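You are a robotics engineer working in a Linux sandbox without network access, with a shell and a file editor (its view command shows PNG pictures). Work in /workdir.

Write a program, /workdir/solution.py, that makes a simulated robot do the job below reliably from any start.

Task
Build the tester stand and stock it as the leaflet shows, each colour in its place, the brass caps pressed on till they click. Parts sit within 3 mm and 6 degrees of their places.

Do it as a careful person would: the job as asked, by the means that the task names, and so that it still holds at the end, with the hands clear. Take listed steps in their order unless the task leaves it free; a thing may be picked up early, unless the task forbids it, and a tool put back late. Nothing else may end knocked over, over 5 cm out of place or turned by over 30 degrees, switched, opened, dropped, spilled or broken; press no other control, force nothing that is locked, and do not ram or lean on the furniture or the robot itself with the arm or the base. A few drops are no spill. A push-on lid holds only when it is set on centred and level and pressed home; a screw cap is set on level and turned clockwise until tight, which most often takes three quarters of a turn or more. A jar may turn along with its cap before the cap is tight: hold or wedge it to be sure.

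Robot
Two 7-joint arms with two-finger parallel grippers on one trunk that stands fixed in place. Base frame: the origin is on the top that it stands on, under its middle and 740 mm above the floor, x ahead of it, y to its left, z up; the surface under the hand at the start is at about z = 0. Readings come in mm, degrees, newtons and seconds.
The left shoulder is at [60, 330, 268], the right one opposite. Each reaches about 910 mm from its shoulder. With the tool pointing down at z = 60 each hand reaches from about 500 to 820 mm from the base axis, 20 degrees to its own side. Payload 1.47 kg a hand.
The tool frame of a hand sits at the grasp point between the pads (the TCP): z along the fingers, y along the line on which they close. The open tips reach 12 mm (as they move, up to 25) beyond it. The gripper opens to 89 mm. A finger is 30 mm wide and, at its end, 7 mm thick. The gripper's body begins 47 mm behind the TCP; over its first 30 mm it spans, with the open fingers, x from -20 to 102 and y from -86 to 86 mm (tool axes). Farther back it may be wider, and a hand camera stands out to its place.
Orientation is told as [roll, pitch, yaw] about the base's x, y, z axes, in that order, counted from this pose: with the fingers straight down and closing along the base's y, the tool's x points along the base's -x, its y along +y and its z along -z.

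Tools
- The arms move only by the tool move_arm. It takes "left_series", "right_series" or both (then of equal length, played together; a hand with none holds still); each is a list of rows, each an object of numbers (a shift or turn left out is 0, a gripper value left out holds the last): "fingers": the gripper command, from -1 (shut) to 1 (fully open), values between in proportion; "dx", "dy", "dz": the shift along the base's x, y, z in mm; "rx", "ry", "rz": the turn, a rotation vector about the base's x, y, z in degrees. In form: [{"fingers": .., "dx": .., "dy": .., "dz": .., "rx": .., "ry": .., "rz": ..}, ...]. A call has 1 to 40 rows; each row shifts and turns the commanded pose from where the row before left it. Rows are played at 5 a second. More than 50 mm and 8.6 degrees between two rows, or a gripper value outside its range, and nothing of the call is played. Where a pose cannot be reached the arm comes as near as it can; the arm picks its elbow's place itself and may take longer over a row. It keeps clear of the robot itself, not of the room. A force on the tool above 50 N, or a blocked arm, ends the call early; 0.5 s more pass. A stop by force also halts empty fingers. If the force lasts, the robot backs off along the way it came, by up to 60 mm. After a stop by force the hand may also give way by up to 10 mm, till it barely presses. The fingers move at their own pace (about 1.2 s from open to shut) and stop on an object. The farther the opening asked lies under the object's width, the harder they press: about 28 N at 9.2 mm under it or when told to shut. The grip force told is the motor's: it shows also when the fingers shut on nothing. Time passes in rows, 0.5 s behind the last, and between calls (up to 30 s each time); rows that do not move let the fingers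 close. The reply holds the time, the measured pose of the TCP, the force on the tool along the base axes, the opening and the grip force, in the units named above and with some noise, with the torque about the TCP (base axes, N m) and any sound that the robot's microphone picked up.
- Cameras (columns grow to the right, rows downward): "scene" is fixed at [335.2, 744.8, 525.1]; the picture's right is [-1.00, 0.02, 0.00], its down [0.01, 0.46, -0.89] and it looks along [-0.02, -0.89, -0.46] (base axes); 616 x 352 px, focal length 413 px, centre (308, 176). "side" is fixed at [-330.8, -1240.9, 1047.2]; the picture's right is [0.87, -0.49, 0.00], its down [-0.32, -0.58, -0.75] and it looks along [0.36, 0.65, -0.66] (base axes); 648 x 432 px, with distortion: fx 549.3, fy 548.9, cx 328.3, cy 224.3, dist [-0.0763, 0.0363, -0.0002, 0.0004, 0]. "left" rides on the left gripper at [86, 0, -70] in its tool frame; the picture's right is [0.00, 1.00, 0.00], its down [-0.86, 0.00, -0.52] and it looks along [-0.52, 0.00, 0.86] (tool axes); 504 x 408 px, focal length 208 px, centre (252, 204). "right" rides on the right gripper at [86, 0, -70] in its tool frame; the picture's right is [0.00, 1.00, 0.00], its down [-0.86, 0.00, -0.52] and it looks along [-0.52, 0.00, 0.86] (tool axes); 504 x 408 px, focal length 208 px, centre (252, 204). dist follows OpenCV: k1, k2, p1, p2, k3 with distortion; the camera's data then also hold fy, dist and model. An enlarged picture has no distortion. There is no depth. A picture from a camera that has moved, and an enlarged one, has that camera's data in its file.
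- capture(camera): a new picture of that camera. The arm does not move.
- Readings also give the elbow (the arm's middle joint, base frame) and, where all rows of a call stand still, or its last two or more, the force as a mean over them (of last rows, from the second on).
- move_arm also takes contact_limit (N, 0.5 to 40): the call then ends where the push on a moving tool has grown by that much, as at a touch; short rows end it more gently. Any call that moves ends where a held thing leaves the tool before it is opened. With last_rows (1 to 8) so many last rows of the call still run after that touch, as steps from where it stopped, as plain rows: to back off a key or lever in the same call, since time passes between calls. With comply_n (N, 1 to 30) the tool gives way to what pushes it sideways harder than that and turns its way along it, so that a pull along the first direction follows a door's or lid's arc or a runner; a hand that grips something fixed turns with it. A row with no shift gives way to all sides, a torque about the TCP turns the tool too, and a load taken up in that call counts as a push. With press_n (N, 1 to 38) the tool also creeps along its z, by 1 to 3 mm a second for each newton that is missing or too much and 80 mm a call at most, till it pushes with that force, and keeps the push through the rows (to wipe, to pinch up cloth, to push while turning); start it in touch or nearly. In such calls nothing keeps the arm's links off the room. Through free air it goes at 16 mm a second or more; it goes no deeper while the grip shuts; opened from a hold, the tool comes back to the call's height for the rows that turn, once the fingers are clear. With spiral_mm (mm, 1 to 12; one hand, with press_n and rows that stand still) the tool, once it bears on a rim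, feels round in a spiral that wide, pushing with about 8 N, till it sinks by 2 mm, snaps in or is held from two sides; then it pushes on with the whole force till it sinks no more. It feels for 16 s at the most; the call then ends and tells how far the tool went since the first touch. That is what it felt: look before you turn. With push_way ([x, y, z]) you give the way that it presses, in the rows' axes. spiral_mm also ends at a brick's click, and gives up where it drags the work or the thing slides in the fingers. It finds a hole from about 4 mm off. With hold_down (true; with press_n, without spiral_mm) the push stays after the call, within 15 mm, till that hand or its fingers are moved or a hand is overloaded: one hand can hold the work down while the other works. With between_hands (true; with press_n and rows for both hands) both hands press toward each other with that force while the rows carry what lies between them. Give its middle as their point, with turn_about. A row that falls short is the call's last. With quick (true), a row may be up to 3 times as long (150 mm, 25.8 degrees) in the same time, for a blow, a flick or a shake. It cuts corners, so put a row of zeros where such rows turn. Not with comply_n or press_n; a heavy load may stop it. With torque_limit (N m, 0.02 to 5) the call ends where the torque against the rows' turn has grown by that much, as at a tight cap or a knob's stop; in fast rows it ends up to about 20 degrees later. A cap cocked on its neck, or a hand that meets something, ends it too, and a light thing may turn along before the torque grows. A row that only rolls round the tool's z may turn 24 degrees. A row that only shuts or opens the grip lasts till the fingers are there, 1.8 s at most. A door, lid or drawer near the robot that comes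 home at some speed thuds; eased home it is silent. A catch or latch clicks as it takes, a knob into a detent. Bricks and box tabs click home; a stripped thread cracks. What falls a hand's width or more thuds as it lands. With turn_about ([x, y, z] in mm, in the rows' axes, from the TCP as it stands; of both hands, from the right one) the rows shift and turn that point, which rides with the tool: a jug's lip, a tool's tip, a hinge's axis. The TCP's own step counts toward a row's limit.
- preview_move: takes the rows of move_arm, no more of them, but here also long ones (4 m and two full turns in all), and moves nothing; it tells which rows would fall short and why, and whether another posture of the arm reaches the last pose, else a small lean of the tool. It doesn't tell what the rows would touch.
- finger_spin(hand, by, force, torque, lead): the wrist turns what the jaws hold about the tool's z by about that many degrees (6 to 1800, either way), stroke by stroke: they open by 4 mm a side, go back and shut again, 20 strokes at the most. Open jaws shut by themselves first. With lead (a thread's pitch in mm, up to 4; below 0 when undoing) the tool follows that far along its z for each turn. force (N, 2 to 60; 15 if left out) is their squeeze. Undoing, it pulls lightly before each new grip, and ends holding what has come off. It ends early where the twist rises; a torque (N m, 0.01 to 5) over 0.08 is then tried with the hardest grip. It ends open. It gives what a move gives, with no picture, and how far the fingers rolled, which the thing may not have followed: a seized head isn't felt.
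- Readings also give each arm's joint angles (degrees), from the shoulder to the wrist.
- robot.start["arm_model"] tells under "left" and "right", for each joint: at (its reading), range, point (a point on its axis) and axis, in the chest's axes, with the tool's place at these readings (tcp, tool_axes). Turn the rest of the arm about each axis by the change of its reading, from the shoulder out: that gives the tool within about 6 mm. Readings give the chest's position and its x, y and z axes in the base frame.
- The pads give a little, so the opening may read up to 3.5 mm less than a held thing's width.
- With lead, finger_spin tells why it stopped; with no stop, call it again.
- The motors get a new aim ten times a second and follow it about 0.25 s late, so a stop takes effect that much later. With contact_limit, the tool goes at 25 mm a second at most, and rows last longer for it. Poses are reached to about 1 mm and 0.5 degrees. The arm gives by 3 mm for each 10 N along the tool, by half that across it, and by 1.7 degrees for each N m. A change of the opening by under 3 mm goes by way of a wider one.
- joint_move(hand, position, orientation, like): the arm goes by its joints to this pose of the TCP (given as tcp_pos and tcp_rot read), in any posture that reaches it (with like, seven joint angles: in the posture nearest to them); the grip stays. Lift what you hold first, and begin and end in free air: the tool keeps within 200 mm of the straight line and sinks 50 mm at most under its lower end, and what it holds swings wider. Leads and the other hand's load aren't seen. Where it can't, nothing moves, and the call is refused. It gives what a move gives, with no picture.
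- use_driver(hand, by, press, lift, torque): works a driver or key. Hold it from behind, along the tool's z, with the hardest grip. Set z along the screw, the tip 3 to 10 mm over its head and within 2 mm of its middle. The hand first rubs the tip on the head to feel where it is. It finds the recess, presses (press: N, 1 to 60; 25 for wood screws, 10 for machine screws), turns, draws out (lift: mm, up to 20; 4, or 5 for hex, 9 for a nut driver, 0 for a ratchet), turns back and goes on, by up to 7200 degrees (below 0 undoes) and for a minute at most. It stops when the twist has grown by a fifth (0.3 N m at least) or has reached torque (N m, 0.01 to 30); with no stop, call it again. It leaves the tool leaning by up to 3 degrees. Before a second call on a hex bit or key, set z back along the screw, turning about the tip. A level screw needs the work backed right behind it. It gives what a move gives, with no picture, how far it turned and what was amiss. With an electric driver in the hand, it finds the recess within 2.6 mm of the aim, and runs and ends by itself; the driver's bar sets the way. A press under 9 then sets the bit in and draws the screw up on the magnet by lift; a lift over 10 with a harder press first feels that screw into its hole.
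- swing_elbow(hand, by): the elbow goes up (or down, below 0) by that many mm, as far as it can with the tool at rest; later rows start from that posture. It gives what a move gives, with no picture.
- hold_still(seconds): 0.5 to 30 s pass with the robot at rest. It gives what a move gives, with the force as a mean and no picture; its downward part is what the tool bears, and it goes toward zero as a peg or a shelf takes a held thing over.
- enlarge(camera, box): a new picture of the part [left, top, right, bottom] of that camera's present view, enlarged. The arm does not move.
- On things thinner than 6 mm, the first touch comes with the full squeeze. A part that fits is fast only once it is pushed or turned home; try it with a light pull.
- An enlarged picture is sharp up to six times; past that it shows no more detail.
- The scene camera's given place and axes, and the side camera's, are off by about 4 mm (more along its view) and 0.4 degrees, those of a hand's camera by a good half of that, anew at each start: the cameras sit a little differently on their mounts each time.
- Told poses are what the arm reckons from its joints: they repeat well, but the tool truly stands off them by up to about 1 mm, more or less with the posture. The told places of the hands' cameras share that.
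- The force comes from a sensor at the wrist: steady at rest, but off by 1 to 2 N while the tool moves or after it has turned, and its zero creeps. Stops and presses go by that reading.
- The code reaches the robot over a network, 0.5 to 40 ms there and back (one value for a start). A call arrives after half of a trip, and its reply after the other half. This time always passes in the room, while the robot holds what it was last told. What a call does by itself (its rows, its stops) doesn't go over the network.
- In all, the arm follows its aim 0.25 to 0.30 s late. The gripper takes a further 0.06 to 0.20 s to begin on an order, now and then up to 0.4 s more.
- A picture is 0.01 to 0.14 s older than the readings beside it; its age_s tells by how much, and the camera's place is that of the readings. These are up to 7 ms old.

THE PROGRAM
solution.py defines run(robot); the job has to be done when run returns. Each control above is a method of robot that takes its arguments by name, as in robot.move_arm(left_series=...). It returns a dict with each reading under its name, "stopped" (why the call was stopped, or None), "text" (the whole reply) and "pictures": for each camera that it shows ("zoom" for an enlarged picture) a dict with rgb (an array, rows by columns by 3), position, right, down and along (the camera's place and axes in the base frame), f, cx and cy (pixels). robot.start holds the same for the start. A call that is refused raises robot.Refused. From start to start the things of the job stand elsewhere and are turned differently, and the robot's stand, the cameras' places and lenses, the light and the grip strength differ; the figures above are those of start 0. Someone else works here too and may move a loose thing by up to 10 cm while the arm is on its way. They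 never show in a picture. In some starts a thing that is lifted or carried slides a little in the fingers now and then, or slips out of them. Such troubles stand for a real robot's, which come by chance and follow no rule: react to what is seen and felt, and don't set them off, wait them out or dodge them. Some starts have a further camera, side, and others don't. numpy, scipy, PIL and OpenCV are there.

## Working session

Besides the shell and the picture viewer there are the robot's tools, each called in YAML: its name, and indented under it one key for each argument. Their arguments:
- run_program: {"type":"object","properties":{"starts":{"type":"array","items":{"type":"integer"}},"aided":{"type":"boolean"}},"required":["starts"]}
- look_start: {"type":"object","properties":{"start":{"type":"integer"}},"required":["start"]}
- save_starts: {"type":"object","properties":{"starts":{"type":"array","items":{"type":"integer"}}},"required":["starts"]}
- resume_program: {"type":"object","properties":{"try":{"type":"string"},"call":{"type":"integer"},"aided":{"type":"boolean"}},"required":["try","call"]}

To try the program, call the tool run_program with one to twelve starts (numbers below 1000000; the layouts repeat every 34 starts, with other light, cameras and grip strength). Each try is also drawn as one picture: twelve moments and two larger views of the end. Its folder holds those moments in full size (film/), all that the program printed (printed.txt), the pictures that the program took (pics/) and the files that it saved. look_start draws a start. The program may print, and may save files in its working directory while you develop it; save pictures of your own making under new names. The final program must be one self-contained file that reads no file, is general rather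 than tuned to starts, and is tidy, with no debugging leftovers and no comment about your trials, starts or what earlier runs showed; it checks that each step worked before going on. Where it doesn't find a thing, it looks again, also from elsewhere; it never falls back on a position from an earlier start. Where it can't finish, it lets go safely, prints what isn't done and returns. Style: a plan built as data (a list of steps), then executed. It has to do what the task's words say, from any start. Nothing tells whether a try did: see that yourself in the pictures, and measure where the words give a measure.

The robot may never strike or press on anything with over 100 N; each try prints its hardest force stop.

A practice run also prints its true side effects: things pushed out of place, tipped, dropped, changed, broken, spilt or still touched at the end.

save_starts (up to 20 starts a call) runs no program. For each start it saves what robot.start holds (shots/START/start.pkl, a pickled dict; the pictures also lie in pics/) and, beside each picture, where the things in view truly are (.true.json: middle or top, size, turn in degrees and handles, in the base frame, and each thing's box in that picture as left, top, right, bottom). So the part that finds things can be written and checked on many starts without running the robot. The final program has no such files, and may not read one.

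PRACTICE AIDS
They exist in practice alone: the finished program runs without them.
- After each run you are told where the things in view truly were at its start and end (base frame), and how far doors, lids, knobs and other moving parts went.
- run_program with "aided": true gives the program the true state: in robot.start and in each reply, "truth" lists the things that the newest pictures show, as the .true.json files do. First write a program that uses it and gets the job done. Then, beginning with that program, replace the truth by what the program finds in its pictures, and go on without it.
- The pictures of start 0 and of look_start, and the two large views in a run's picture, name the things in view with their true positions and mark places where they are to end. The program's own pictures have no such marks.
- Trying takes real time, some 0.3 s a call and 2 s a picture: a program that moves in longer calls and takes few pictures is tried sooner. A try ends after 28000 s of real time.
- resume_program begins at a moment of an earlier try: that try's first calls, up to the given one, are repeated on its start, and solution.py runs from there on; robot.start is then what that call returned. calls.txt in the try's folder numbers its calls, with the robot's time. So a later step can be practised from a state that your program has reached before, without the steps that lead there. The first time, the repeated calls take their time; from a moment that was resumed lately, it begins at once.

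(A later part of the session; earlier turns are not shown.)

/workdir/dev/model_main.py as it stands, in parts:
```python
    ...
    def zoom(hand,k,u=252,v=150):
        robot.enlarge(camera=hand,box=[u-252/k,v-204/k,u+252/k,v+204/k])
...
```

View /workdir/m2.png

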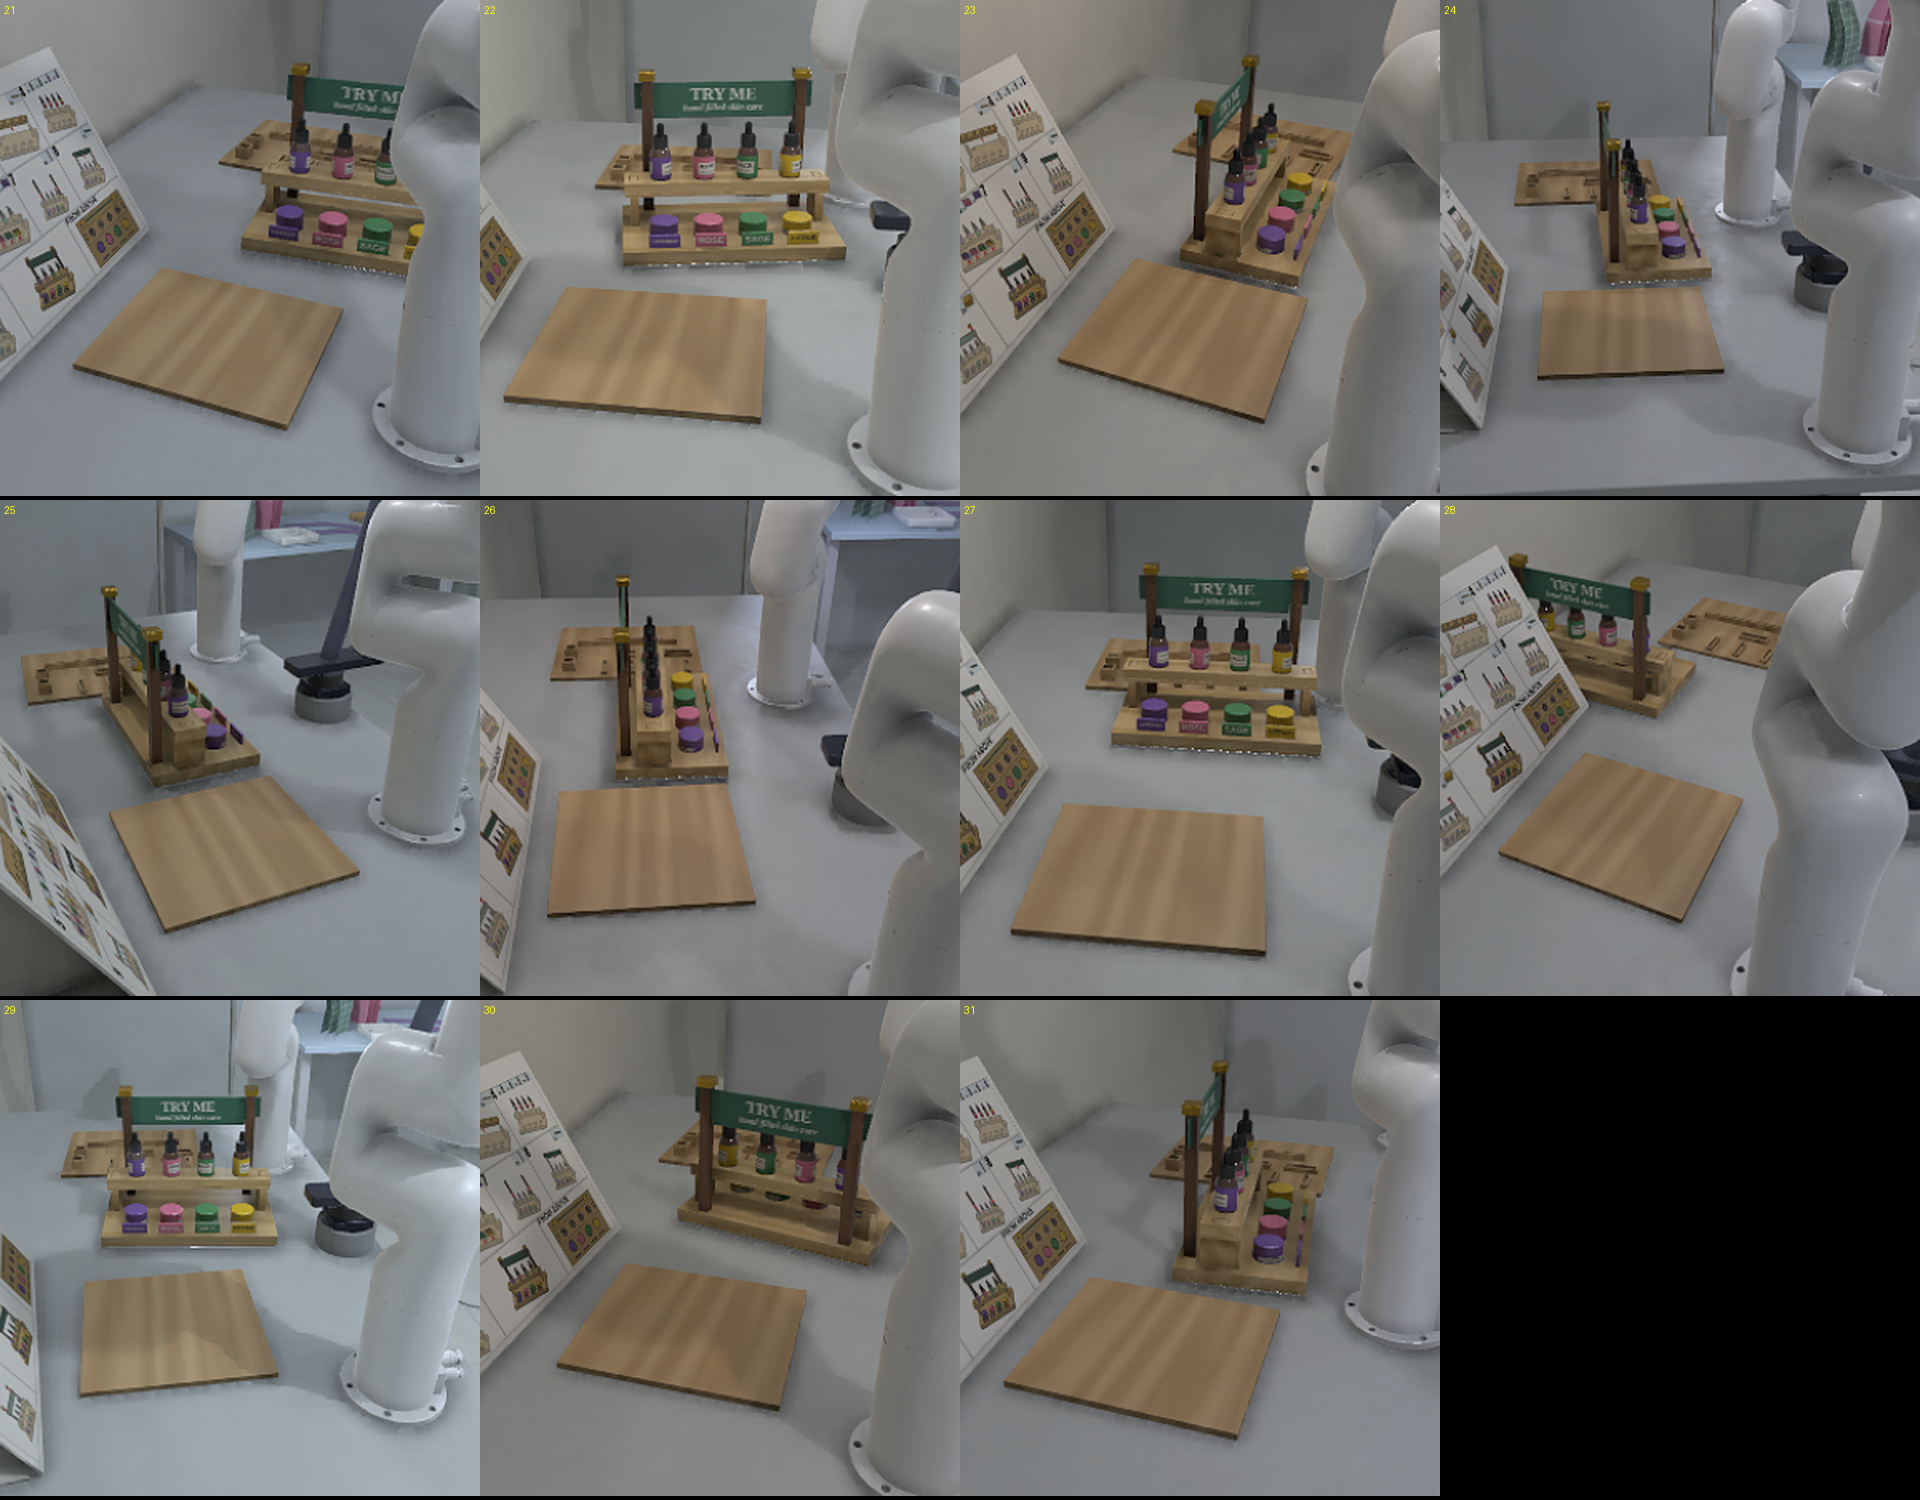

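```bash
cd /workdir; python3 - <<'E'
from PIL import Image,ImageDraw
import glob,os
out=Image.new('RGB',(4*480,3*390))
for r,s in enumerate((21,28,30)):
    fs=sorted([f for f in glob.glob(f'runs/035_start{s}/pics/*zoom.png')],key=lambda f:int(os.path.basename(f).split('_')[0]))
    for c,f in enumerate(fs[-4:]):
        im=Image.open(f).convert('RGB').resize((480,389),Image.LANCZOS).point(lambda v:int(255*(v/255)**0.8))
        ImageDraw.Draw(im).text((4,4),str(s),fill=(255,255,0))
        out.paste(im,(c*480,r*390))
out.save('m2.png')
E
cat src/e_motion.py
```

```text
# ---------------------------------------------------------------- moving

CRUISE = 120.0
HOVER = 110.0
UNSEEN_TOP = 245.0
UNSEEN = block((500, 1800, UNSEEN_TOP), (550, 0, UNSEEN_TOP / 2))

# Leeway to things, mast, own arm and other arm, of the hand and below it, that makes a posture easy.
AT_EASE = (0, 0, 25, 0, 0, 0)

# Each search for a way tries so many more stopovers, which have a load so much above its ends.
ROUTE_SEARCHES = ((0, 0, 0), (40, -100, 60), (200, -100, 110), (60, 110, 170), (150, 110, 500), (400, -500, 500))


def fences(wall, right, left):
    """Solids that keep the arms off the wall, and out of the unseen room beside the table's ends."""
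    return [block((200, 4000, 4000), (wall + 100, 0, 0)),
            *(block((600, 600, 2000), (-130, y, 0)) for y in (min(right, -520) - 300, max(left, 520) + 300))]


class Setback(Exception):
    """A step did not work out and has to be planned afresh."""


class Arm:
    """One arm: its readings, its commanded pose, its camera's error and what it holds."""

    def __init__(self, hand):
        self.hand = hand
        self.mount, self.cast = np.eye(4), np.ones(3)
        self.aim = self.wide = self.load = self.hold = self.gripped = None

    def read(self, reply):
        def value(name):
            return np.array(reply[f"{self.hand}_{name}"], float)

        attitude = Rotation.from_euler("xyz", value("tcp_rot"), degrees=True).as_matrix()
        self.tool = pose(value("tcp_pos"), attitude) @ DOWN
        self.joints, self.force = value("joint angles"), value("force")
        self.width, self.squeeze = float(value("width")), float(value("grasp_force"))
        if self.aim is None or max(gap(self.aim, self.tool)) > 2.5:
            self.aim = self.tool
        if self.load:
            self.load.pose = self.tool @ self.hold

    def check_load(self):
        """The jaws shut further when their load slips out."""
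        if self.load and self.width < self.gripped - 2.5:
            thing, self.load = self.load, None
            thing.lose()
            raise Setback(f"the {thing} slipped out of the fingers")

    def body(self):
        """Balls that fill the hand and its load, in the tool frame."""
        balls = hand_balls(self.width)
        return np.vstack([balls, carried(self.hold, self.load.kind.balls)]) if self.load else balls

    def limbs(self):
        return np.vstack(link_balls(self.hand, link_poses(self.hand, self.joints)))

    def balls(self):
        return np.vstack([self.limbs(), carried(self.tool, self.body())])


class Mover:
    """Moves the two arms among the things that are known to stand on the table."""

    def __init__(self, robot):
        self.robot = robot
        self.arms = {hand: Arm(hand) for hand in HANDS}
        self.things, self.keep_out, self.clicked = [], [], False
        self.random = np.random.default_rng(0)
        self.read(robot.start)

    def read(self, reply):
        self.clicked |= bool(re.search(r"heard:.*(click|snap)", reply.get("text", "")))
        for arm in self.arms.values():
            arm.read(reply)
        for arm in self.arms.values():
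            arm.check_load()
        return reply

    def other(self, arm):
        return self.arms[HANDS[arm.hand == HANDS[0]]]

    def resting(self, *but):
        """The things with a known place on the table."""
        held = [arm.load for arm in self.arms.values()]
        return [thing for thing in self.things if thing.pose is not None and thing not in (*but, *held)]

    def solids(self, *but):
        return [solid for thing in self.resting(*but) for solid in thing.solids()]

    def arm_room(self, arm, joints, body, solids, others=None):
        """Room that the links have to spare in each posture: to things, mast, arm and other arm."""
        links = link_poses(arm.hand, joints)
        limbs, tool = link_balls(arm.hand, links), carried(links[-1], body)
        moving = np.concatenate(limbs[1:], -2)
        far_end = np.concatenate([moving, tool], -2)
        others = self.other(arm).balls() if others is None else others
        return np.stack([room(moving, solids + self.keep_out + [TABLE]) - 20, room(moving, MAST) - 15,
                         self_room(limbs, tool) - 22, ball_room(far_end, others) - 35], -1)

    def leeway(self, arm, joints, floor):
        """Each kind of room that an arm on its way has to spare, for each posture."""
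        body, solids = arm.body(), self.solids()
        tool = carried(link_poses(arm.hand, joints)[-1], body)
        return np.c_[self.arm_room(arm, joints, body, solids),
                     room(tool, solids + self.keep_out + MAST) - 30,
                     (tool[..., 2] - tool[..., 3]).min(-1) - floor]

    def open_way(self, arm, a, b, spare, floor):
        """Whether the joints can go straight from a to b; `spare` is the leeway at both ends."""
        count = int(np.clip(np.abs((b - a) * [1, 1, 1, 0.8, 0.5, 0.5, 0.3]).sum() / 3, 3, 60))
        joints = np.linspace(a, b, count + 1)
        path = link_poses(arm.hand, joints)[-1][:, :3, 3]
        bulge = np.linalg.norm(path - np.linspace(path[0], path[-1], count + 1), axis=1).max()
        if bulge > 150 or path[:, 2].min() < min(path[0, 2], path[-1, 2]) - 35:
            return False
        from_ends = np.abs(joints[:, None] - [a, b]).max(-1)
        needed = np.minimum(np.min(spare + from_ends[..., None] / 4, 1), 0) - 2
        return all((self.leeway(arm, joints[part], floor) >= needed[part]).all()
                   for part in (slice(2, None, 4), np.arange(count + 1) % 4 != 2))

    def nearest_posture(self, arm, tool, like):
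        joints = postures(arm.hand, tool, 1.0)
        return joints[np.argmin(((joints - like) ** 2).sum(1))] if len(joints) else None

    def stopovers(self, arm, goal, count):
        """Postures that a way round things may lead through."""
        out, line = [PARKED], np.linspace(arm.joints, goal, 5)
        tools = link_poses(arm.hand, line)[-1]
        tools[:, :3, 3] = np.linspace(tools[0, :3, 3], tools[-1, :3, 3], 5)
        for tool, like in zip(tools, line):
            out += [self.nearest_posture(arm, shift(z=lift) @ tool, like) for lift in (20, 50, 85, 130, 170, 260)]
        out = [joints for joints in out if joints is not None]
        pairs = np.array(out + [arm.joints, goal])[self.random.integers(len(out) + 2, size=(2, count))]
        share = self.random.random((count, 1))
        scatter = self.random.normal(size=(count, 7)) * self.random.uniform(0, 40, (count, 1))
        mixed = pairs[0] * share + pairs[1] * (1 - share) + scatter
        return np.vstack([out, mixed[joint_slack(mixed) > 4]])

    def route(self, arm, goal, floor):
        """The postures along a short free way to the goal; a load is carried as low as may be."""
        nodes = np.array([arm.joints, goal])
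        spare = self.leeway(arm, nodes, floor)
        tested = {}
        for count, least, most in ROUTE_SEARCHES:
            if count:
                extra = self.stopovers(arm, goal, count)
                leeway = self.leeway(arm, extra, floor)
                clear = leeway.min(1) > 0
                nodes, spare = np.vstack([nodes, extra[clear]]), np.vstack([spare, leeway[clear]])
            change = np.abs(nodes[:, None] - nodes)
            height = spare[:, -1] - spare[:2, -1].max()
            barred = ((height < least) | (height > most)) & (np.arange(len(nodes)) > 1) & bool(arm.load)
            cost = 45 + change.max(-1) + change[..., :6].sum(-1) / 2 + np.maximum(height, 0) * bool(arm.load)
            cost[(change[..., :6].max(-1) > 110) | barred] = np.inf
            for _ in range(count + 2):
                for pair, free in tested.items():
                    if not free:
                        cost[pair] = cost[pair[::-1]] = np.inf
                before = dijkstra(cost, indices=0, return_predecessors=True)[1]
                if before[1] < 0:
                    break
                chain = [1]
                while chain[0]:
                    chain.insert(0, before[chain[0]])
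                for a, b in zip(chain, chain[1:]):
                    if (a, b) not in tested:
                        tested[a, b] = self.open_way(arm, nodes[a], nodes[b], spare[[a, b]], floor)
                    if not tested[a, b]:
                        break
                else:
                    return nodes[chain[1:]]
        raise Setback(f"no free way for the {arm.hand} arm")

    def joint_move(self, arm, tool, like):
        """Moves by the joints; tells whether the robot took the order."""
        attitude = Rotation.from_matrix((tool @ DOWN)[:3, :3]).as_euler("xyz", degrees=True)
        try:
            reply = self.robot.joint_move(hand=arm.hand, position=tool[:3, 3].tolist(),
                                          orientation=attitude.tolist(), like=like.tolist())
        except self.robot.Refused:
            return False
        arm.aim = tool
        if self.read(reply)["stopped"]:
            raise Setback(f"the {arm.hand} arm was stopped on its way")
        return True

    def swing(self, arm, joints, splits=2):
        """Goes to a posture. A move that the robot refuses is split up, and at last made in rows."""
        tool = link_poses(arm.hand, joints)[-1]
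        if self.joint_move(arm, tool, joints):
            return
        if splits:
            self.swing(arm, (arm.joints + joints) / 2, splits - 1)
            self.swing(arm, joints, splits - 1)
        elif not self.glide(arm, tool, contact_limit=10) or max(gap(arm.tool, tool)) > 8:
            raise Setback(f"the {arm.hand} arm does not get through")

    def travel(self, arm, goal, floor=CRUISE):
        """Takes the arm to a posture, with hand and load above the loose things."""
        for _ in range(3 if np.abs(arm.joints - goal).max() > 1 else 0):
            for joints in self.route(arm, goal, floor):
                self.swing(arm, joints)
                if np.abs(arm.joints - joints).max() > 25:
                    break
            else:
                return
        if max(gap(arm.tool, link_poses(arm.hand, goal)[-1])) > 8:
            raise Setback(f"the {arm.hand} arm does not get through")

    def park(self, arm, floor=CRUISE):
        if np.abs(arm.joints - PARKED).max() > 12:
            self.travel(arm, PARKED, floor)

    def play(self, arm, steps, width=None, **options):
        """Plays steps (shift, rotation vector); the jaws set out for `width` with the first."""
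        rows = [dict(zip(("dx", "dy", "dz", "rx", "ry", "rz"), map(float, step))) for step in steps]
        if width is not None:
            rows[0]["fingers"] = float(np.clip(2 * width / OPEN - 1, -1, 1))
        for step in steps:
            arm.aim = pose(arm.aim[:3, 3] + step[:3], (turn(*step[3:]) @ arm.aim)[:3, :3])
        reply = self.read(self.robot.move_arm(**{f"{arm.hand}_series": rows}, **options))
        if reply["stopped"] or "press_n" in options:
            arm.aim = arm.tool
        return reply

    def glide(self, arm, tool, stride=30.0, **options):
        """Takes the tool straight to a pose; tells whether it got there without a stop."""
        change = np.r_[tool[:3, 3] - arm.aim[:3, 3], rotvec(tool @ inverse(arm.aim))]
        count = max(np.linalg.norm(change[:3]) / stride, np.linalg.norm(change[3:]) / 6, 1)
        count = min(int(np.ceil(count)), 40)
        return not self.play(arm, [change / count] * count, **options)["stopped"]

    def climb(self, arm, strides, **options):
        """Moves the tool up, or down, by each of the strides."""
        return self.play(arm, np.outer(strides, [0, 0, 1, 0, 0, 0]), **options)

    def push(self, arm, force, rows):
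        """Presses straight down and gives way to the sides."""
        return self.play(arm, np.zeros((rows, 6)), press_n=force, comply_n=2, push_way=[0, 0, -1])

    def wiggle(self, arm, radius):
        """Goes once round a small circle while pressing lightly down."""
        circle = radius * spokes(8)
        shifts = np.diff(np.vstack([0 * UP, circle, circle[0], 0 * UP]), axis=0)
        self.play(arm, np.c_[shifts, 0 * shifts], press_n=3, push_way=[0, 0, -1])

    def ease(self, arm):
        """Ends a push, which has left the commanded pose below the true one."""
        if not self.joint_move(arm, arm.tool, arm.joints):
            self.climb(arm, [0.8 * max(arm.force[2], 0)])
        arm.aim = arm.tool

    def jaws(self, arm, width):
        self.play(arm, np.zeros((1, 6)), width)

    def hover_height(self, arm, tool):
        """How far above this pose the hand and its load are clear of everything."""
        lifts = np.arange(0, 300, 10.0)
        balls = carried(np.array([shift(z=lift) @ tool for lift in lifts]), arm.body())
        clear = (room(balls, self.solids()) > 33) & ((balls[..., 2] - balls[..., 3]).min(1) > CRUISE + 3)
        return lifts[np.argmax(clear) if clear.any() else -1]

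    def hover(self, arm, tool, like):
        """Takes the arm to a place above a pose of the tool, in a posture near `like`."""
        for lift in np.linspace(self.hover_height(arm, tool), HOVER, 8):
            joints = self.nearest_posture(arm, shift(z=lift) @ tool, like)
            if joints is not None and np.abs(joints - like).max() < 60:
                return self.travel(arm, joints)
        raise Setback(f"out of the {arm.hand} arm's reach")

    def rise(self, arm):
        """Lifts the hand straight up till it is free to travel, gently at first."""
        height = self.hover_height(arm, arm.tool)
        if height:
            strides = np.diff(np.minimum(np.cumsum([0, 4, 8, 12, 16] + [25] * 12), height))
            self.climb(arm, strides[strides > 0])
```

View /workdir/m2.png

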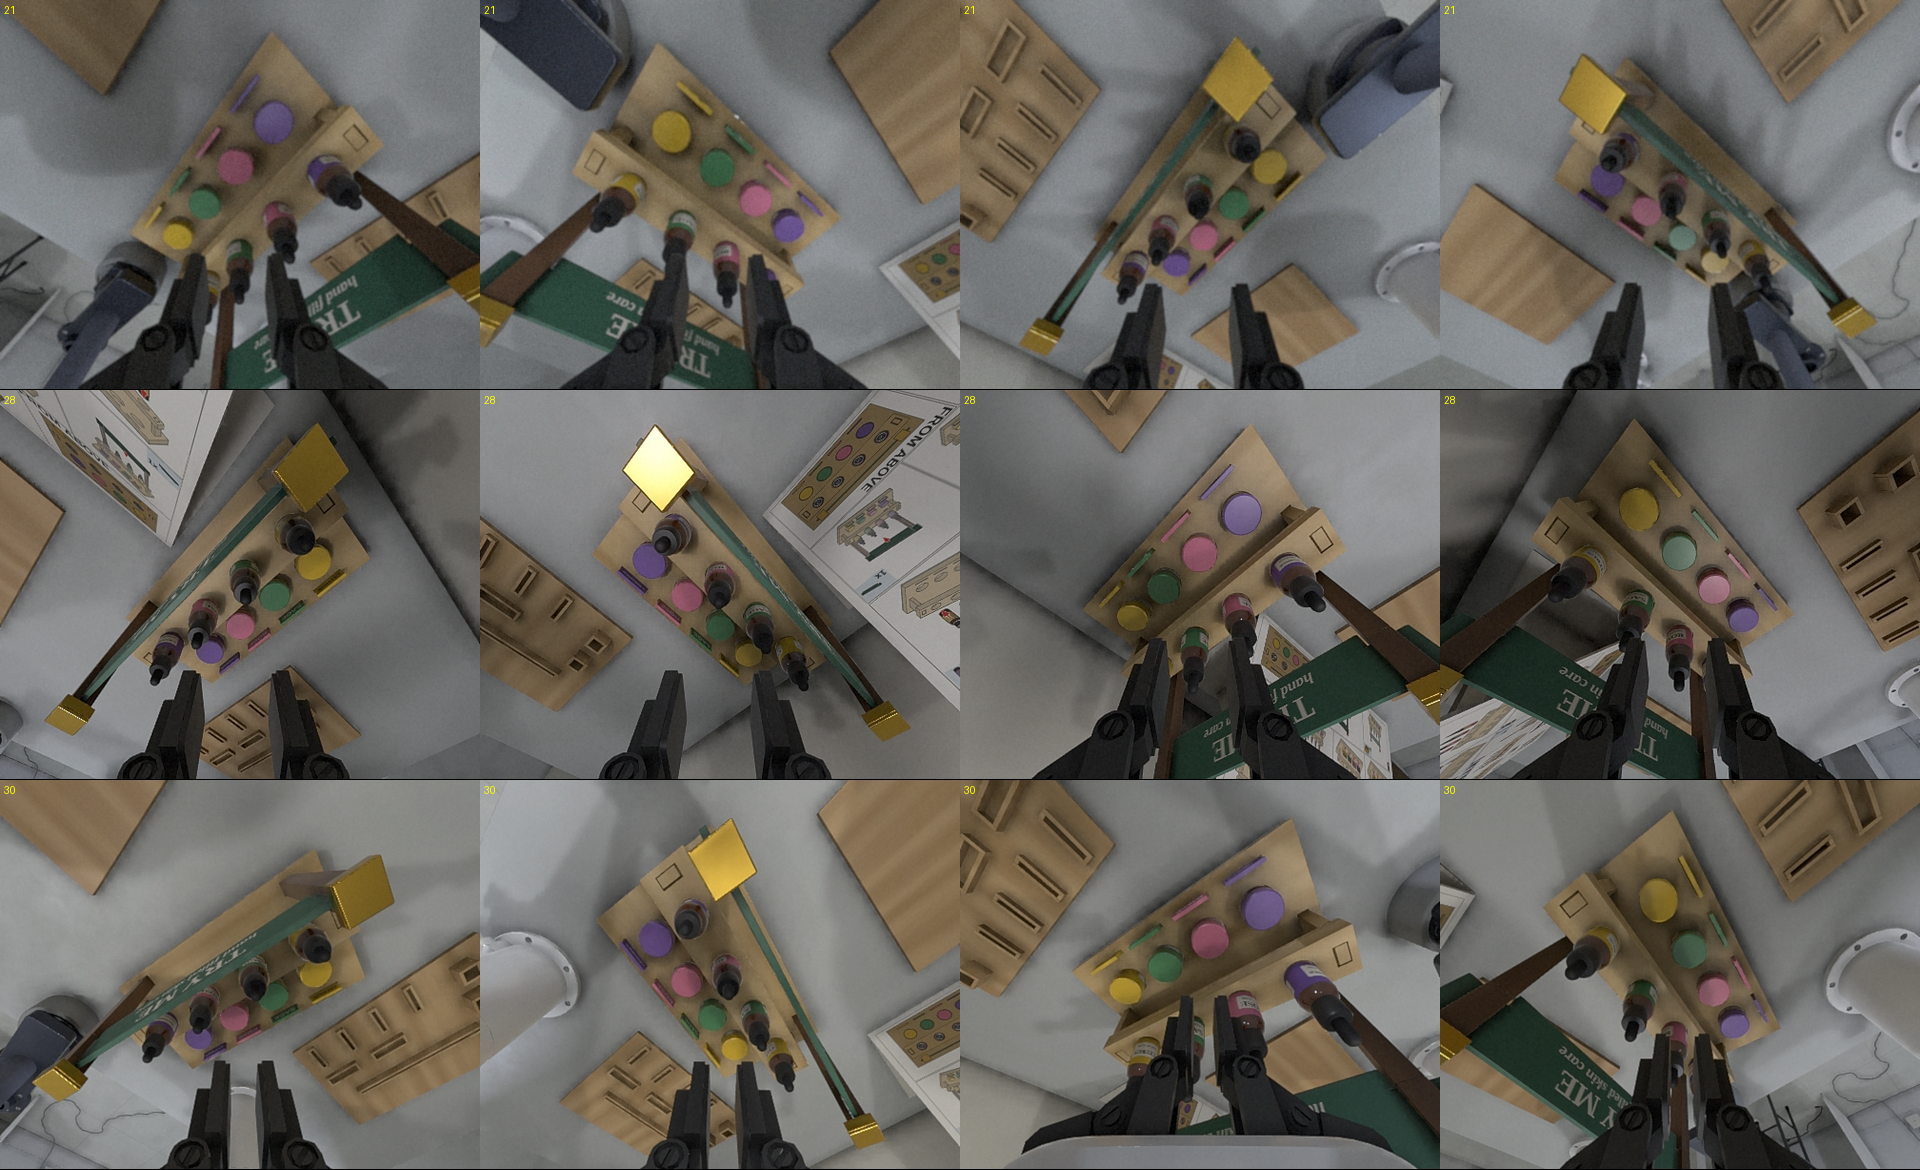

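```bash
cd /workdir; cat src/c_parts.py; sed -n 95,188p src/a_geom.py
```

```text
# ---------------------------------------------------------------- the parts
# A part's frame has z up from the middle of its foot and x along its length. An edge sample
# is a point, a direction and the normals of the two faces that meet there; a paint sample
# is a point and a normal, filed under a tint ("own" stands for the colour of the thing).


def segment(a, b, one_face, other_face, step):
    a, b = np.array(a, float), np.array(b, float)
    count = max(1, round(np.linalg.norm(b - a) / step))
    return [(a + (b - a) * (k + 0.5) / count, unit(b - a), one_face, other_face) for k in range(count)]


def prism(outline, thickness, step):
    """The edges of an outline (x, z; anticlockwise from the front) drawn out along y."""
    corners = np.array([(x, 0, z) for x, z in outline], float)
    ahead = np.roll(corners, -1, 0)
    normals, half = unit(np.cross(ahead - corners, [0, -1, 0])), np.array([0, thickness / 2, 0])
    out = []
    for k, (a, b) in enumerate(zip(corners, ahead)):
        out += segment(a - half, a + half, normals[k - 1], normals[k], step)
        for face in (half, -half):
            out += segment(a + face, b + face, normals[k], unit(face), step)
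    return out


def slab(length, thickness, low, high, step):
    x = length / 2
    return prism([(-x, low), (x, low), (x, high), (-x, high)], thickness, step)


def spun(edges, *yaws):
    return [np.array(edge) @ turn(z=yaw)[:3, :3].T for yaw in yaws for edge in edges]


def mirrored(half):
    return half + [(-x, z) for x, z in half[::-1]]


def slot(x, y, z, length, width, step, normal=UP):
    corners = [(x + i * length / 2, y + j * width / 2, z) for i, j in ((1, 1), (-1, 1), (-1, -1), (1, -1))]
    return [e for k in range(4) for e in segment(corners[k - 1], corners[k], normal, normal, step)]


def spokes(count):
    angles = np.arange(count) * 2 * np.pi / count
    return np.c_[np.cos(angles), np.sin(angles), np.zeros(count)]


def ring(radius, z, step, x=0.0, y=0.0, faces=(90, 90)):
    """A level circle; `faces` tells how far the normals that meet there point upward."""
    return [((x, y, z) + radius * out, np.cross(UP, out),
             *(np.cos(rise) * out + np.sin(rise) * UP for rise in np.radians(faces)))
            for out in spokes(round(2 * np.pi * radius / step))]


def flank(profile, step):
    """Samples (radius, z, normal's radial and upward part) along a turned profile."""
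    return [(p[0], p[2], way[2], -way[0]) for (r0, z0), (r1, z1) in profile
            for p, way, _, _ in segment((r0, 0, z0), (r1, 0, z1), UP, UP, step)]


def wire(solid):
    """Short strokes (n, 2, 3) along the edges of a solid."""
    x, y, z = solid.half
    edges = np.array(ring(x, -z, 5) + ring(x, z, 5) if solid.round else slab(2 * x, 2 * y, -z, z, 5))
    return apply(solid.pose, edges[:, :1] + edges[:, 1:2] * [[-2.6], [2.6]])


def patch(xs, ys, zs, normal):
    return [(point, normal) for point in lattice(xs, ys, zs)]


def band(radius, heights, count=8):
    return [(radius * out + z * UP, out) for out in spokes(count) for z in heights]


def both_faces(xs, thickness, zs):
    return [p for s in (1, -1) for p in patch(xs, [s * thickness / 2], zs, (0, s, 0))]


# The jaws close along the part's y (across = 0) or x (across = 90) on `width`, `x` from its
# middle. The fingers go down to the height `tip`; slanted, they go `reach` past the middle.
Grip = namedtuple("Grip", "across width x tip reach cost")


class Kind:
    """The shape, the look and the handling of one kind of thing."""

    def __init__(self, name, solids, edges, paint, flanks=(), turns=(0, 180), lying=(), grips=(), holes=()):
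        self.name, self.solids, self.holes, self.turns, self.grips = name, solids, holes, turns, grips
        self.strokes = np.vstack([wire(solid) for solid in (*solids, *holes)])
        self.edges, self.flanks = np.array(edges, float), np.array(flanks, float).reshape(-1, 4)
        self.paint = {tint: np.array(samples, float) for tint, samples in paint.items()}
        self.round = bool(len(flanks))
        self.corners = np.vstack([apply(s.pose, s.half * (
            np.vstack([spokes(12) + UP, spokes(12) - UP]) if s.round else lattice(*[(-1, 1)] * 3)))
            for s in solids])
        self.middle = (self.corners.min(0) + self.corners.max(0)) / 2
        self.radius = np.linalg.norm(self.corners - self.middle, axis=1).max()
        self.rests = [np.eye(4)] + [turn(*way) for way in lying]
        self.flip = pose(self.middle) @ turn(y=180) @ pose(-self.middle)
        self.balls = balls_of(solids, 16 if grips else 100)

    def depth(self, points):
        """How deep each point (in the part's frame) lies in its material; below 0 outside."""
        inside = -np.min([solid_distance(solid, points) for solid in self.solids], 0)
        for hole in self.holes:
            inside = np.minimum(inside, solid_distance(hole, points))
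        return inside

    def outline(self, eyes, skip=1):
        """Edge points and directions for each eye (in the part's frame), and which face it."""
        points, ways, *normals = np.swapaxes(self.edges[::skip], 0, 1)
        facing = np.maximum(*(eyes @ n.T - (n * points).sum(1) for n in normals)) > 0
        points, ways = (np.broadcast_to(a, (len(eyes),) + a.shape) for a in (points, ways))
        radius, z, outward, upward = self.flanks[::skip].T
        cosine = ((radius - upward * (eyes[:, 2:] - z) / outward)
                  / (np.hypot(eyes[:, :1], eyes[:, 1:2]) + 1e-6))
        for side in (1, -1) if self.round else ():
            around = np.arctan2(eyes[:, 1:2], eyes[:, :1]) + side * np.arccos(np.clip(cosine, -1, 1))
            c, s = np.cos(around), np.sin(around)
            points = np.hstack([points, np.stack([radius * c, radius * s, z + 0 * c], -1)])
            ways = np.hstack([ways, np.stack([-upward * c, -upward * s, outward + 0 * c], -1)])
            facing = np.hstack([facing, np.abs(cosine) < 0.9])
        return points, ways, facing


COLUMNS = (-93, -31, 31, 93)
COLOURS = ("purple", "pink", "green", "yellow")
ON_SIDE, ON_END, UPSIDE_DOWN = (90, 0, 0), (0, 90, 0), (180, 0, 0)

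BASE = Kind(
    "base", [block((300, 172, 26), (0, 0, 13))],
    slot(0, 0, 26, 300, 172, 6)
    + [e for x in COLUMNS for e in ring(20.65, 26, 4, x, -32) + slot(x, -72, 26, 43.2, 5.3, 4)]
    + [e for s in (1, -1) for e in slot(132 * s, 26, 26, 13, 51, 4) + slot(110 * s, 70, 26, 17, 17, 4)],
    {"wood": patch((-140, -62, 0, 62, 140), (-60, 10, 78), [26], UP)},
    turns=(0,),
    holes=[s for x in COLUMNS for s in (*placed(shift(x, -32), [rod(41.3, 10, 26)]), block((43, 5, 16), (x, -72, 18)))]
    + [s for k in (1, -1) for s in (block((13, 51, 16), (132 * k, 26, 18)), block((17, 17, 16), (110 * k, 70, 18)))])
CHEEK = Kind(
    "cheek", [block((50, 12, 60), (0, 0, 30)), block((22, 12, 20), (0, 0, 70))],
    prism(mirrored([(25, 1.5), (25, 60), (11, 60), (11, 78.9)]), 12, 2.5) + slot(0, 0, 80.1, 19.8, 9.8, 2.5),
    {"wood": both_faces((-18, 0, 18), 12, (20, 50)) + patch((-18, 18), [0], [60], UP)
     + [p for s in (1, -1) for p in patch([25 * s], [0], (25, 38, 50), (s, 0, 0))]},
    lying=[ON_SIDE, ON_END], grips=[Grip(90, 50, 0, 30, 4.5, 0), Grip(0, 12, 0, 40, 16, 1.5)])
SHELF = Kind(
    "shelf", [block((290, 50, 20), (0, 0, 10))],
    slot(0, 0, 20, 290, 50, 5) + slab(290, 50, 0, 20, 14)
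    + [e for x in COLUMNS for e in ring(15.5, 20, 3.5, x)]
    + [e for s in (1, -1) for z, normal in ((20, UP), (0, -UP)) for e in slot(132 * s, 0, z, 13, 23, 3, normal)],
    {"wood": [p for z, normal in ((20, UP), (0, -UP))
              for p in patch((-118, -62, 0, 62, 118), (-18, 0, 18), [z], normal)]
     + both_faces((-100, 0, 100), 50, [10])},
    lying=[ON_END, ON_SIDE, UPSIDE_DOWN], grips=[Grip(0, 50, x, 3, 16, abs(x) / 40) for x in (0, -62, 62)],
    holes=[s for x in COLUMNS for s in placed(shift(x), [rod(31, 5, 20)])]
    + [block((13, 23, 20), (x, 0, 10)) for x in (-132, 132)])
BOTTLE = Kind(
    "serum bottle", [rod(30, 0, 57), rod(20, 57, 79), rod(9.4, 79, 96)],
    ring(15, 2.4, 3, faces=(-90, 0)) + ring(15.1, 17.3, 3, faces=(0, 0)) + ring(15.2, 50, 3, faces=(0, 0))
    + ring(9.6, 77.9, 2.5, faces=(30, 90)) + ring(4.6, 93.3, 2.5, faces=(10, 60)),
    {"own": band(15, (20, 47)), "dark": band(10, (66, 75), 5) + patch((-6, 6), (-6, 6), [79], UP)
     + patch([0], [0], (90, 94), UP)},
    flank([((15.1, 3), (15.1, 54)), ((10.5, 64), (10.5, 77)), ((4.95, 80), (4.95, 92))], 3),
    turns=range(0, 360, 10), lying=[ON_SIDE],
    grips=[Grip(0, 30, 0, 32, 12, 0), Grip(0, 30, 0, 20, 12, 0.3),
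           Grip(0, 30, 0, 30, 5, 1), Grip(0, 20.5, 0, 62, 6, 2)])
JAR = Kind(
    "cream jar", [rod(40, 0, 40)],
    ring(20, 2.2, 3.5, faces=(-90, 0)) + ring(20.1, 15.1, 3, faces=(0, 0))
    + ring(20.2, 38.8, 3, faces=(0, 45)) + ring(18.8, 40.3, 2.5, faces=(45, 90)),
    {"own": band(20, (26, 35), 10) + patch((-12, 0, 12), (-12, 0, 12), [40], UP)},
    flank([((20.1, 3), (20.1, 38))], 3),
    turns=range(0, 360, 10), lying=[ON_SIDE, UPSIDE_DOWN],
    grips=[Grip(0, 40, 0, 20, 17, 0), Grip(0, 40, 0, 27, 6, 0.7)])
PLATE = Kind(
    "name plate", [block((42, 4, 34), (0, 0, 17))], slab(42, 4, 1.2, 34, 2),
    {"own": both_faces(span(14, 4.7), 4, (6, 9, 12)) + both_faces((-17, 0, 17), 4, (18, 31.5))
     + patch((-15, -5, 5, 15), [0], [34], UP)
     + [p for s in (1, -1) for p in patch([21 * s], [0], (4, 12, 20, 28), (s, 0, 0))]},
    lying=[ON_SIDE], grips=[Grip(90, 42, 0, 18.5, 16, 0), Grip(0, 4, 0, 17.5, 16, 3)])
POST = Kind(
    "forked post",
    [block((16, 16, 170), (0, 0, 85))] + [block((16, 5.4, 52), (0, y, 196)) for y in (-5.3, 5.3)],
    spun(prism(mirrored([(8, 1.5), (8, 221.6), (2.5, 221.6), (2.5, 170)]), 16, 3), 90),
    {"brown": band(8, (40, 90, 140, 165), 4)},
    lying=[ON_SIDE, ON_END],
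    grips=[Grip(across, 16, 0, tip, 6.5, cost) for across in (0, 90) for tip, cost in ((170, 0), (115, 0.5))])
SIGN = Kind(
    "header sign", [block((256, 4, 38), (0, 0, 33)), block((202, 4, 14), (0, 0, 7))],
    prism(mirrored([(101, 1.2), (101, 15.2), (128, 15.2), (128, 52)]), 4, 3),
    {"green": both_faces((-115, -90, -70, 70, 90, 115), 4, (25, 45)) + patch(span(100, 40), [0], [52], UP)},
    lying=[ON_SIDE], grips=[Grip(0, 4, -36, 22, 16, 0), Grip(0, 4, 0, 22, 16, 1)])
CAP = Kind(
    "brass cap", [block((23.2, 23.2, 13), (0, 0, 6.5))],
    spun([e for x, z, face in ((11.45, 0.25, -UP), (11.45, 10.6, AHEAD), (11.05, 12.85, UP))
          for e in segment((x, -x, z), (x, x, z), AHEAD, face, 2.5)]
         + segment((11.45, 11.45, 0), (11.45, 11.45, 10.6), AHEAD, np.cross(UP, AHEAD), 2.5), 0, 90, 180, 270)
    + slot(0, 0, 0, 17.6, 17.6, 1.2, -UP),
    {"brass": [p for z, normal in ((13, UP), (0, -UP)) for p in patch((-7, 0, 7), (-7, 0, 7), [z], normal)]
     + band(11.6, [6], 4)},
    turns=range(0, 360, 90), lying=[ON_SIDE, UPSIDE_DOWN], grips=[Grip(0, 23.2, 0, 2.5, 9.5, 0)])

# Where the rack holds its parts, and the size of each holder.
RACK_PLACES = ([(CHEEK, shift(x, 30, 9), (60, 21, 8)) for x in (-105, -20)]
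               + [(PLATE, shift(x, 88, 9) @ turn(z=90), (52, 13, 8)) for x in (-120, -65, -10, 45)]
               + [(POST, shift(115, y, 9) @ turn(z=90), (26, 26, 24)) for y in (85, 30)]
               + [(SIGN, shift(0, -25, 9), (212, 13, 10))])
RACK = Kind(
    "rack", [block((300, 240, 9), (0, 0, 4.5))]
    + [s for _, T, size in RACK_PLACES for s in placed(T, [block(size, (0, 0, size[2] / 2))])],
    slot(0, 0, 9, 300, 240, 6),
    {"wood": patch(span(130, 65), (-100, -60, 0, 65), [9], UP),
     "green": [(point + (0, -25, 9), normal) for point, normal in SIGN.paint["green"]]},
    turns=(0,),
    holes=[s for _, T, (x, y, z) in RACK_PLACES for s in placed(T, [block((x - 8, y - 8, z), (0, 0, z / 2))])])
BOARD = Kind("board", [block((250, 230, 9), (0, 0, 4.5))], slot(0, 0, 9, 250, 230, 6),
             {"wood": patch(span(110, 55), span(100, 50), [9], UP)})

# The leaflet leans back; its plan view shows the colours of the four columns as discs.
PAGE = turn(x=55)
PAGE_RULES = [((-210, 0), (210, 0)), ((-210, 0), (-210, 297)), ((210, 0), (210, 297))]
DISCS = apply(PAGE, [(x, 29, 4) for x in (88, 113, 138, 163)])
LEAFLET = Kind(
    "leaflet", placed(PAGE, [block((424, 295, 8), (0, 150.3, 0))]) + [block((424, 110, 130), (0, 150, 65))],
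    [np.array(e) @ PAGE[:3, :3].T for e in slot(127, 41, 4, 121, 64, 5) + [
        e for a, b in PAGE_RULES for e in segment((*a, 4), (*b, 4), UP, UP, 10)]],
    {"wood": np.array(patch((73, 100, 125, 150, 178), (18, 41, 60), [4], UP)) @ PAGE[:3, :3].T}, turns=(0,))


class Socket:
    """A hole that holds a part of one kind; `seat` is that part's pose on the holder."""

    def __init__(self, kind, holder, seat):
        self.kind, self.holder, self.seat = kind, holder, seat

    def pose(self):
        return None if self.holder.pose is None else self.holder.pose @ self.seat


class Thing:
    """One thing on the table.

    `pose` is None while its place is not known; `misses` are the tool's poses in vain tries to take it.
    """

    def __init__(self, kind, colour=None):
        self.kind, self.colour = kind, colour
        self.pose = self.socket = self.lost_at = None
        self.doubtful, self.misses = False, []

    def __str__(self):
        return f"{self.colour} {self.kind.name}" if self.colour else self.kind.name

    def hue(self):
        return self.colour or next(iter(self.kind.paint)).replace("brass", "yellow")

    def solids(self):
        return placed(self.pose, self.kind.solids)

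    def middle(self):
        return apply(self.pose, self.kind.middle)

    def corners(self):
        return apply(self.pose, self.kind.corners)

    def upright(self):
        return angle(self.pose[:3, 2], UP) < 10

    def lose(self):
        self.lost_at = self.middle() if self.lost_at is None else self.lost_at
        self.pose, self.socket, self.doubtful = None, None, True


def matched(kind, T, like):
    """Of the poses in which the part looks as it does at T, the one nearest to `like`."""
    twist, step = yaw_of(inverse(T) @ like), 360 / len(kind.turns)
    return T @ turn(z=twist if kind.round else step * round(twist / step))


def lowest(kind, poses):
    return (poses[..., 2, :3] @ kind.corners.T).min(-1) + poses[..., 2, 3]


def alike(kind, T):
    """All poses in which the part looks as it does at T."""
    if kind.round and abs(T[2, 2]) < 0.999:
        level = unit(np.cross(UP, T[:3, 2]))
        T = pose(T[:3, 3], np.c_[np.cross(level, T[:3, 2]), level, T[:3, 2]])
    return [T @ turn(z=twist) for twist in kind.turns]


def laid(kind, rest):
    """The pose in which the part lies as `rest` says, with its middle over the origin."""
    return pose([*-apply(rest, kind.middle)[:2], -lowest(kind, rest)]) @ rest


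def rest_of(kind, T):
    """The nearest attitude in which the part lies on one of its six sides."""
    sides = [turn(*way) for way in ((0, 0, 0), (180, 0, 0), (90, 0, 0), (-90, 0, 0), (0, 90, 0), (0, -90, 0))]
    return max(sides, key=lambda rest: rest[2, :3] @ alike(kind, T)[0][2, :3])


def lies_flat(kind, T):
    """Whether the part is a thin one that lies on its face."""
    return kind.solids[0].half[1] < 3 and abs(T[2, 1]) > 0.7


    return np.array(list(itertools.product(*axes)), float)


def span(half, step):
    n = int(round(half / step))
    return np.arange(-n, n + 1) * step


# ---------------------------------------------------------------- solids

Solid = namedtuple("Solid", "pose half round")


def block(size, middle=(0, 0, 0)):
    return Solid(shift(*middle), np.array(size) / 2.0, False)


def rod(diameter, low, high):
    half = np.array([diameter, diameter, high - low]) / 2.0
    return Solid(shift(z=(low + high) / 2.0), half, True)


def placed(T, solids):
    return [s._replace(pose=T @ s.pose) for s in solids]


def solid_distance(solid, points):
    local = np.abs((points - solid.pose[:3, 3]) @ solid.pose[:3, :3])
    if solid.round:
        out = np.stack([np.hypot(local[..., 0], local[..., 1]), local[..., 2]], -1) - solid.half[1:]
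    else:
        out = local - solid.half
    return np.linalg.norm(np.maximum(out, 0), axis=-1) + np.minimum(out.max(-1), 0)


def room(balls, solids, far=60.0):
    """Least distance between each set of balls (..., n, 4) and the solids, up to `far`."""
    flat = balls.reshape(-1, 4)
    best = np.full(len(flat), far)
    reach = flat[:, 3] + far
    for solid in solids:
        extent = np.abs(solid.pose[:3, :3]) @ solid.half
        near = np.flatnonzero(np.abs(flat[:, 2] - solid.pose[2, 3]) < extent[2] + reach)
        for k in (1, 0):
            near = near[np.abs(flat[near, k] - solid.pose[k, 3]) < extent[k] + reach[near]]
        if len(near):
            found = solid_distance(solid, flat[near, :3]) - flat[near, 3]
            best[near] = np.minimum(best[near], found)
    return best.reshape(balls.shape[:-1]).min(-1)


def ball_room(a, b):
    """Least distance between two sets of balls, for each of a stack."""
    squares = ((a[..., :3] ** 2).sum(-1)[..., :, None] + (b[..., :3] ** 2).sum(-1)[..., None, :]
               - 2 * a[..., :3] @ np.swapaxes(b[..., :3], -1, -2))
    apart = np.sqrt(np.maximum(squares, 0)) - a[..., :, None, 3] - b[..., None, :, 3]
    return apart.min((-1, -2))


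def carried(T, balls):
    centres = apply(T, balls[:, :3])
    return np.concatenate([centres, np.broadcast_to(balls[:, 3:], centres.shape[:-1] + (1,))], -1)


def balls_of(solids, step=16.0):
    """Balls that stand in for the solids in a test for collisions."""
    out = []
    for s in solids:
        radius = min(s.half.min(), 15.0 if s.round else 5.0)
        inner = s.half - radius
        axes = [np.linspace(-h, h, int(np.ceil(2 * h / step)) + 1) for h in inner]
        centres = lattice(*axes)
        if s.round:
            centres[:, :2] = unit(centres[:, :2]) * inner[0]
        out.append(np.c_[apply(s.pose, centres), np.full(len(centres), radius)])
    return np.vstack(out)


def entry(eye, ways, solid, slack=0.0):
    """Where each ray from the eye enters the solid, in lengths of its way; inf if it misses."""
    start = (eye - solid.pose[:3, 3]) @ solid.pose[:3, :3]
    way = ways @ solid.pose[:3, :3] + 1e-9
    half = solid.half - slack
    a, b = (-half - start) / way, (half - start) / way
    enter, leave = np.minimum(a, b), np.maximum(a, b)
    if solid.round:
        square = way[..., 0] ** 2 + way[..., 1] ** 2
        middle = -(way[..., :2] @ start[:2]) / square
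        root = np.sqrt(np.maximum(middle ** 2 - (start[:2] @ start[:2] - half[0] ** 2) / square, 0))
        enter[..., 0], leave[..., 0] = middle - root, middle + root
    enter = np.maximum(np.maximum(enter[..., 0], enter[..., 1]), np.maximum(enter[..., 2], 0))
    return np.where(enter < np.minimum(np.minimum(leave[..., 0], leave[..., 1]), leave[..., 2]), enter, np.inf)
```

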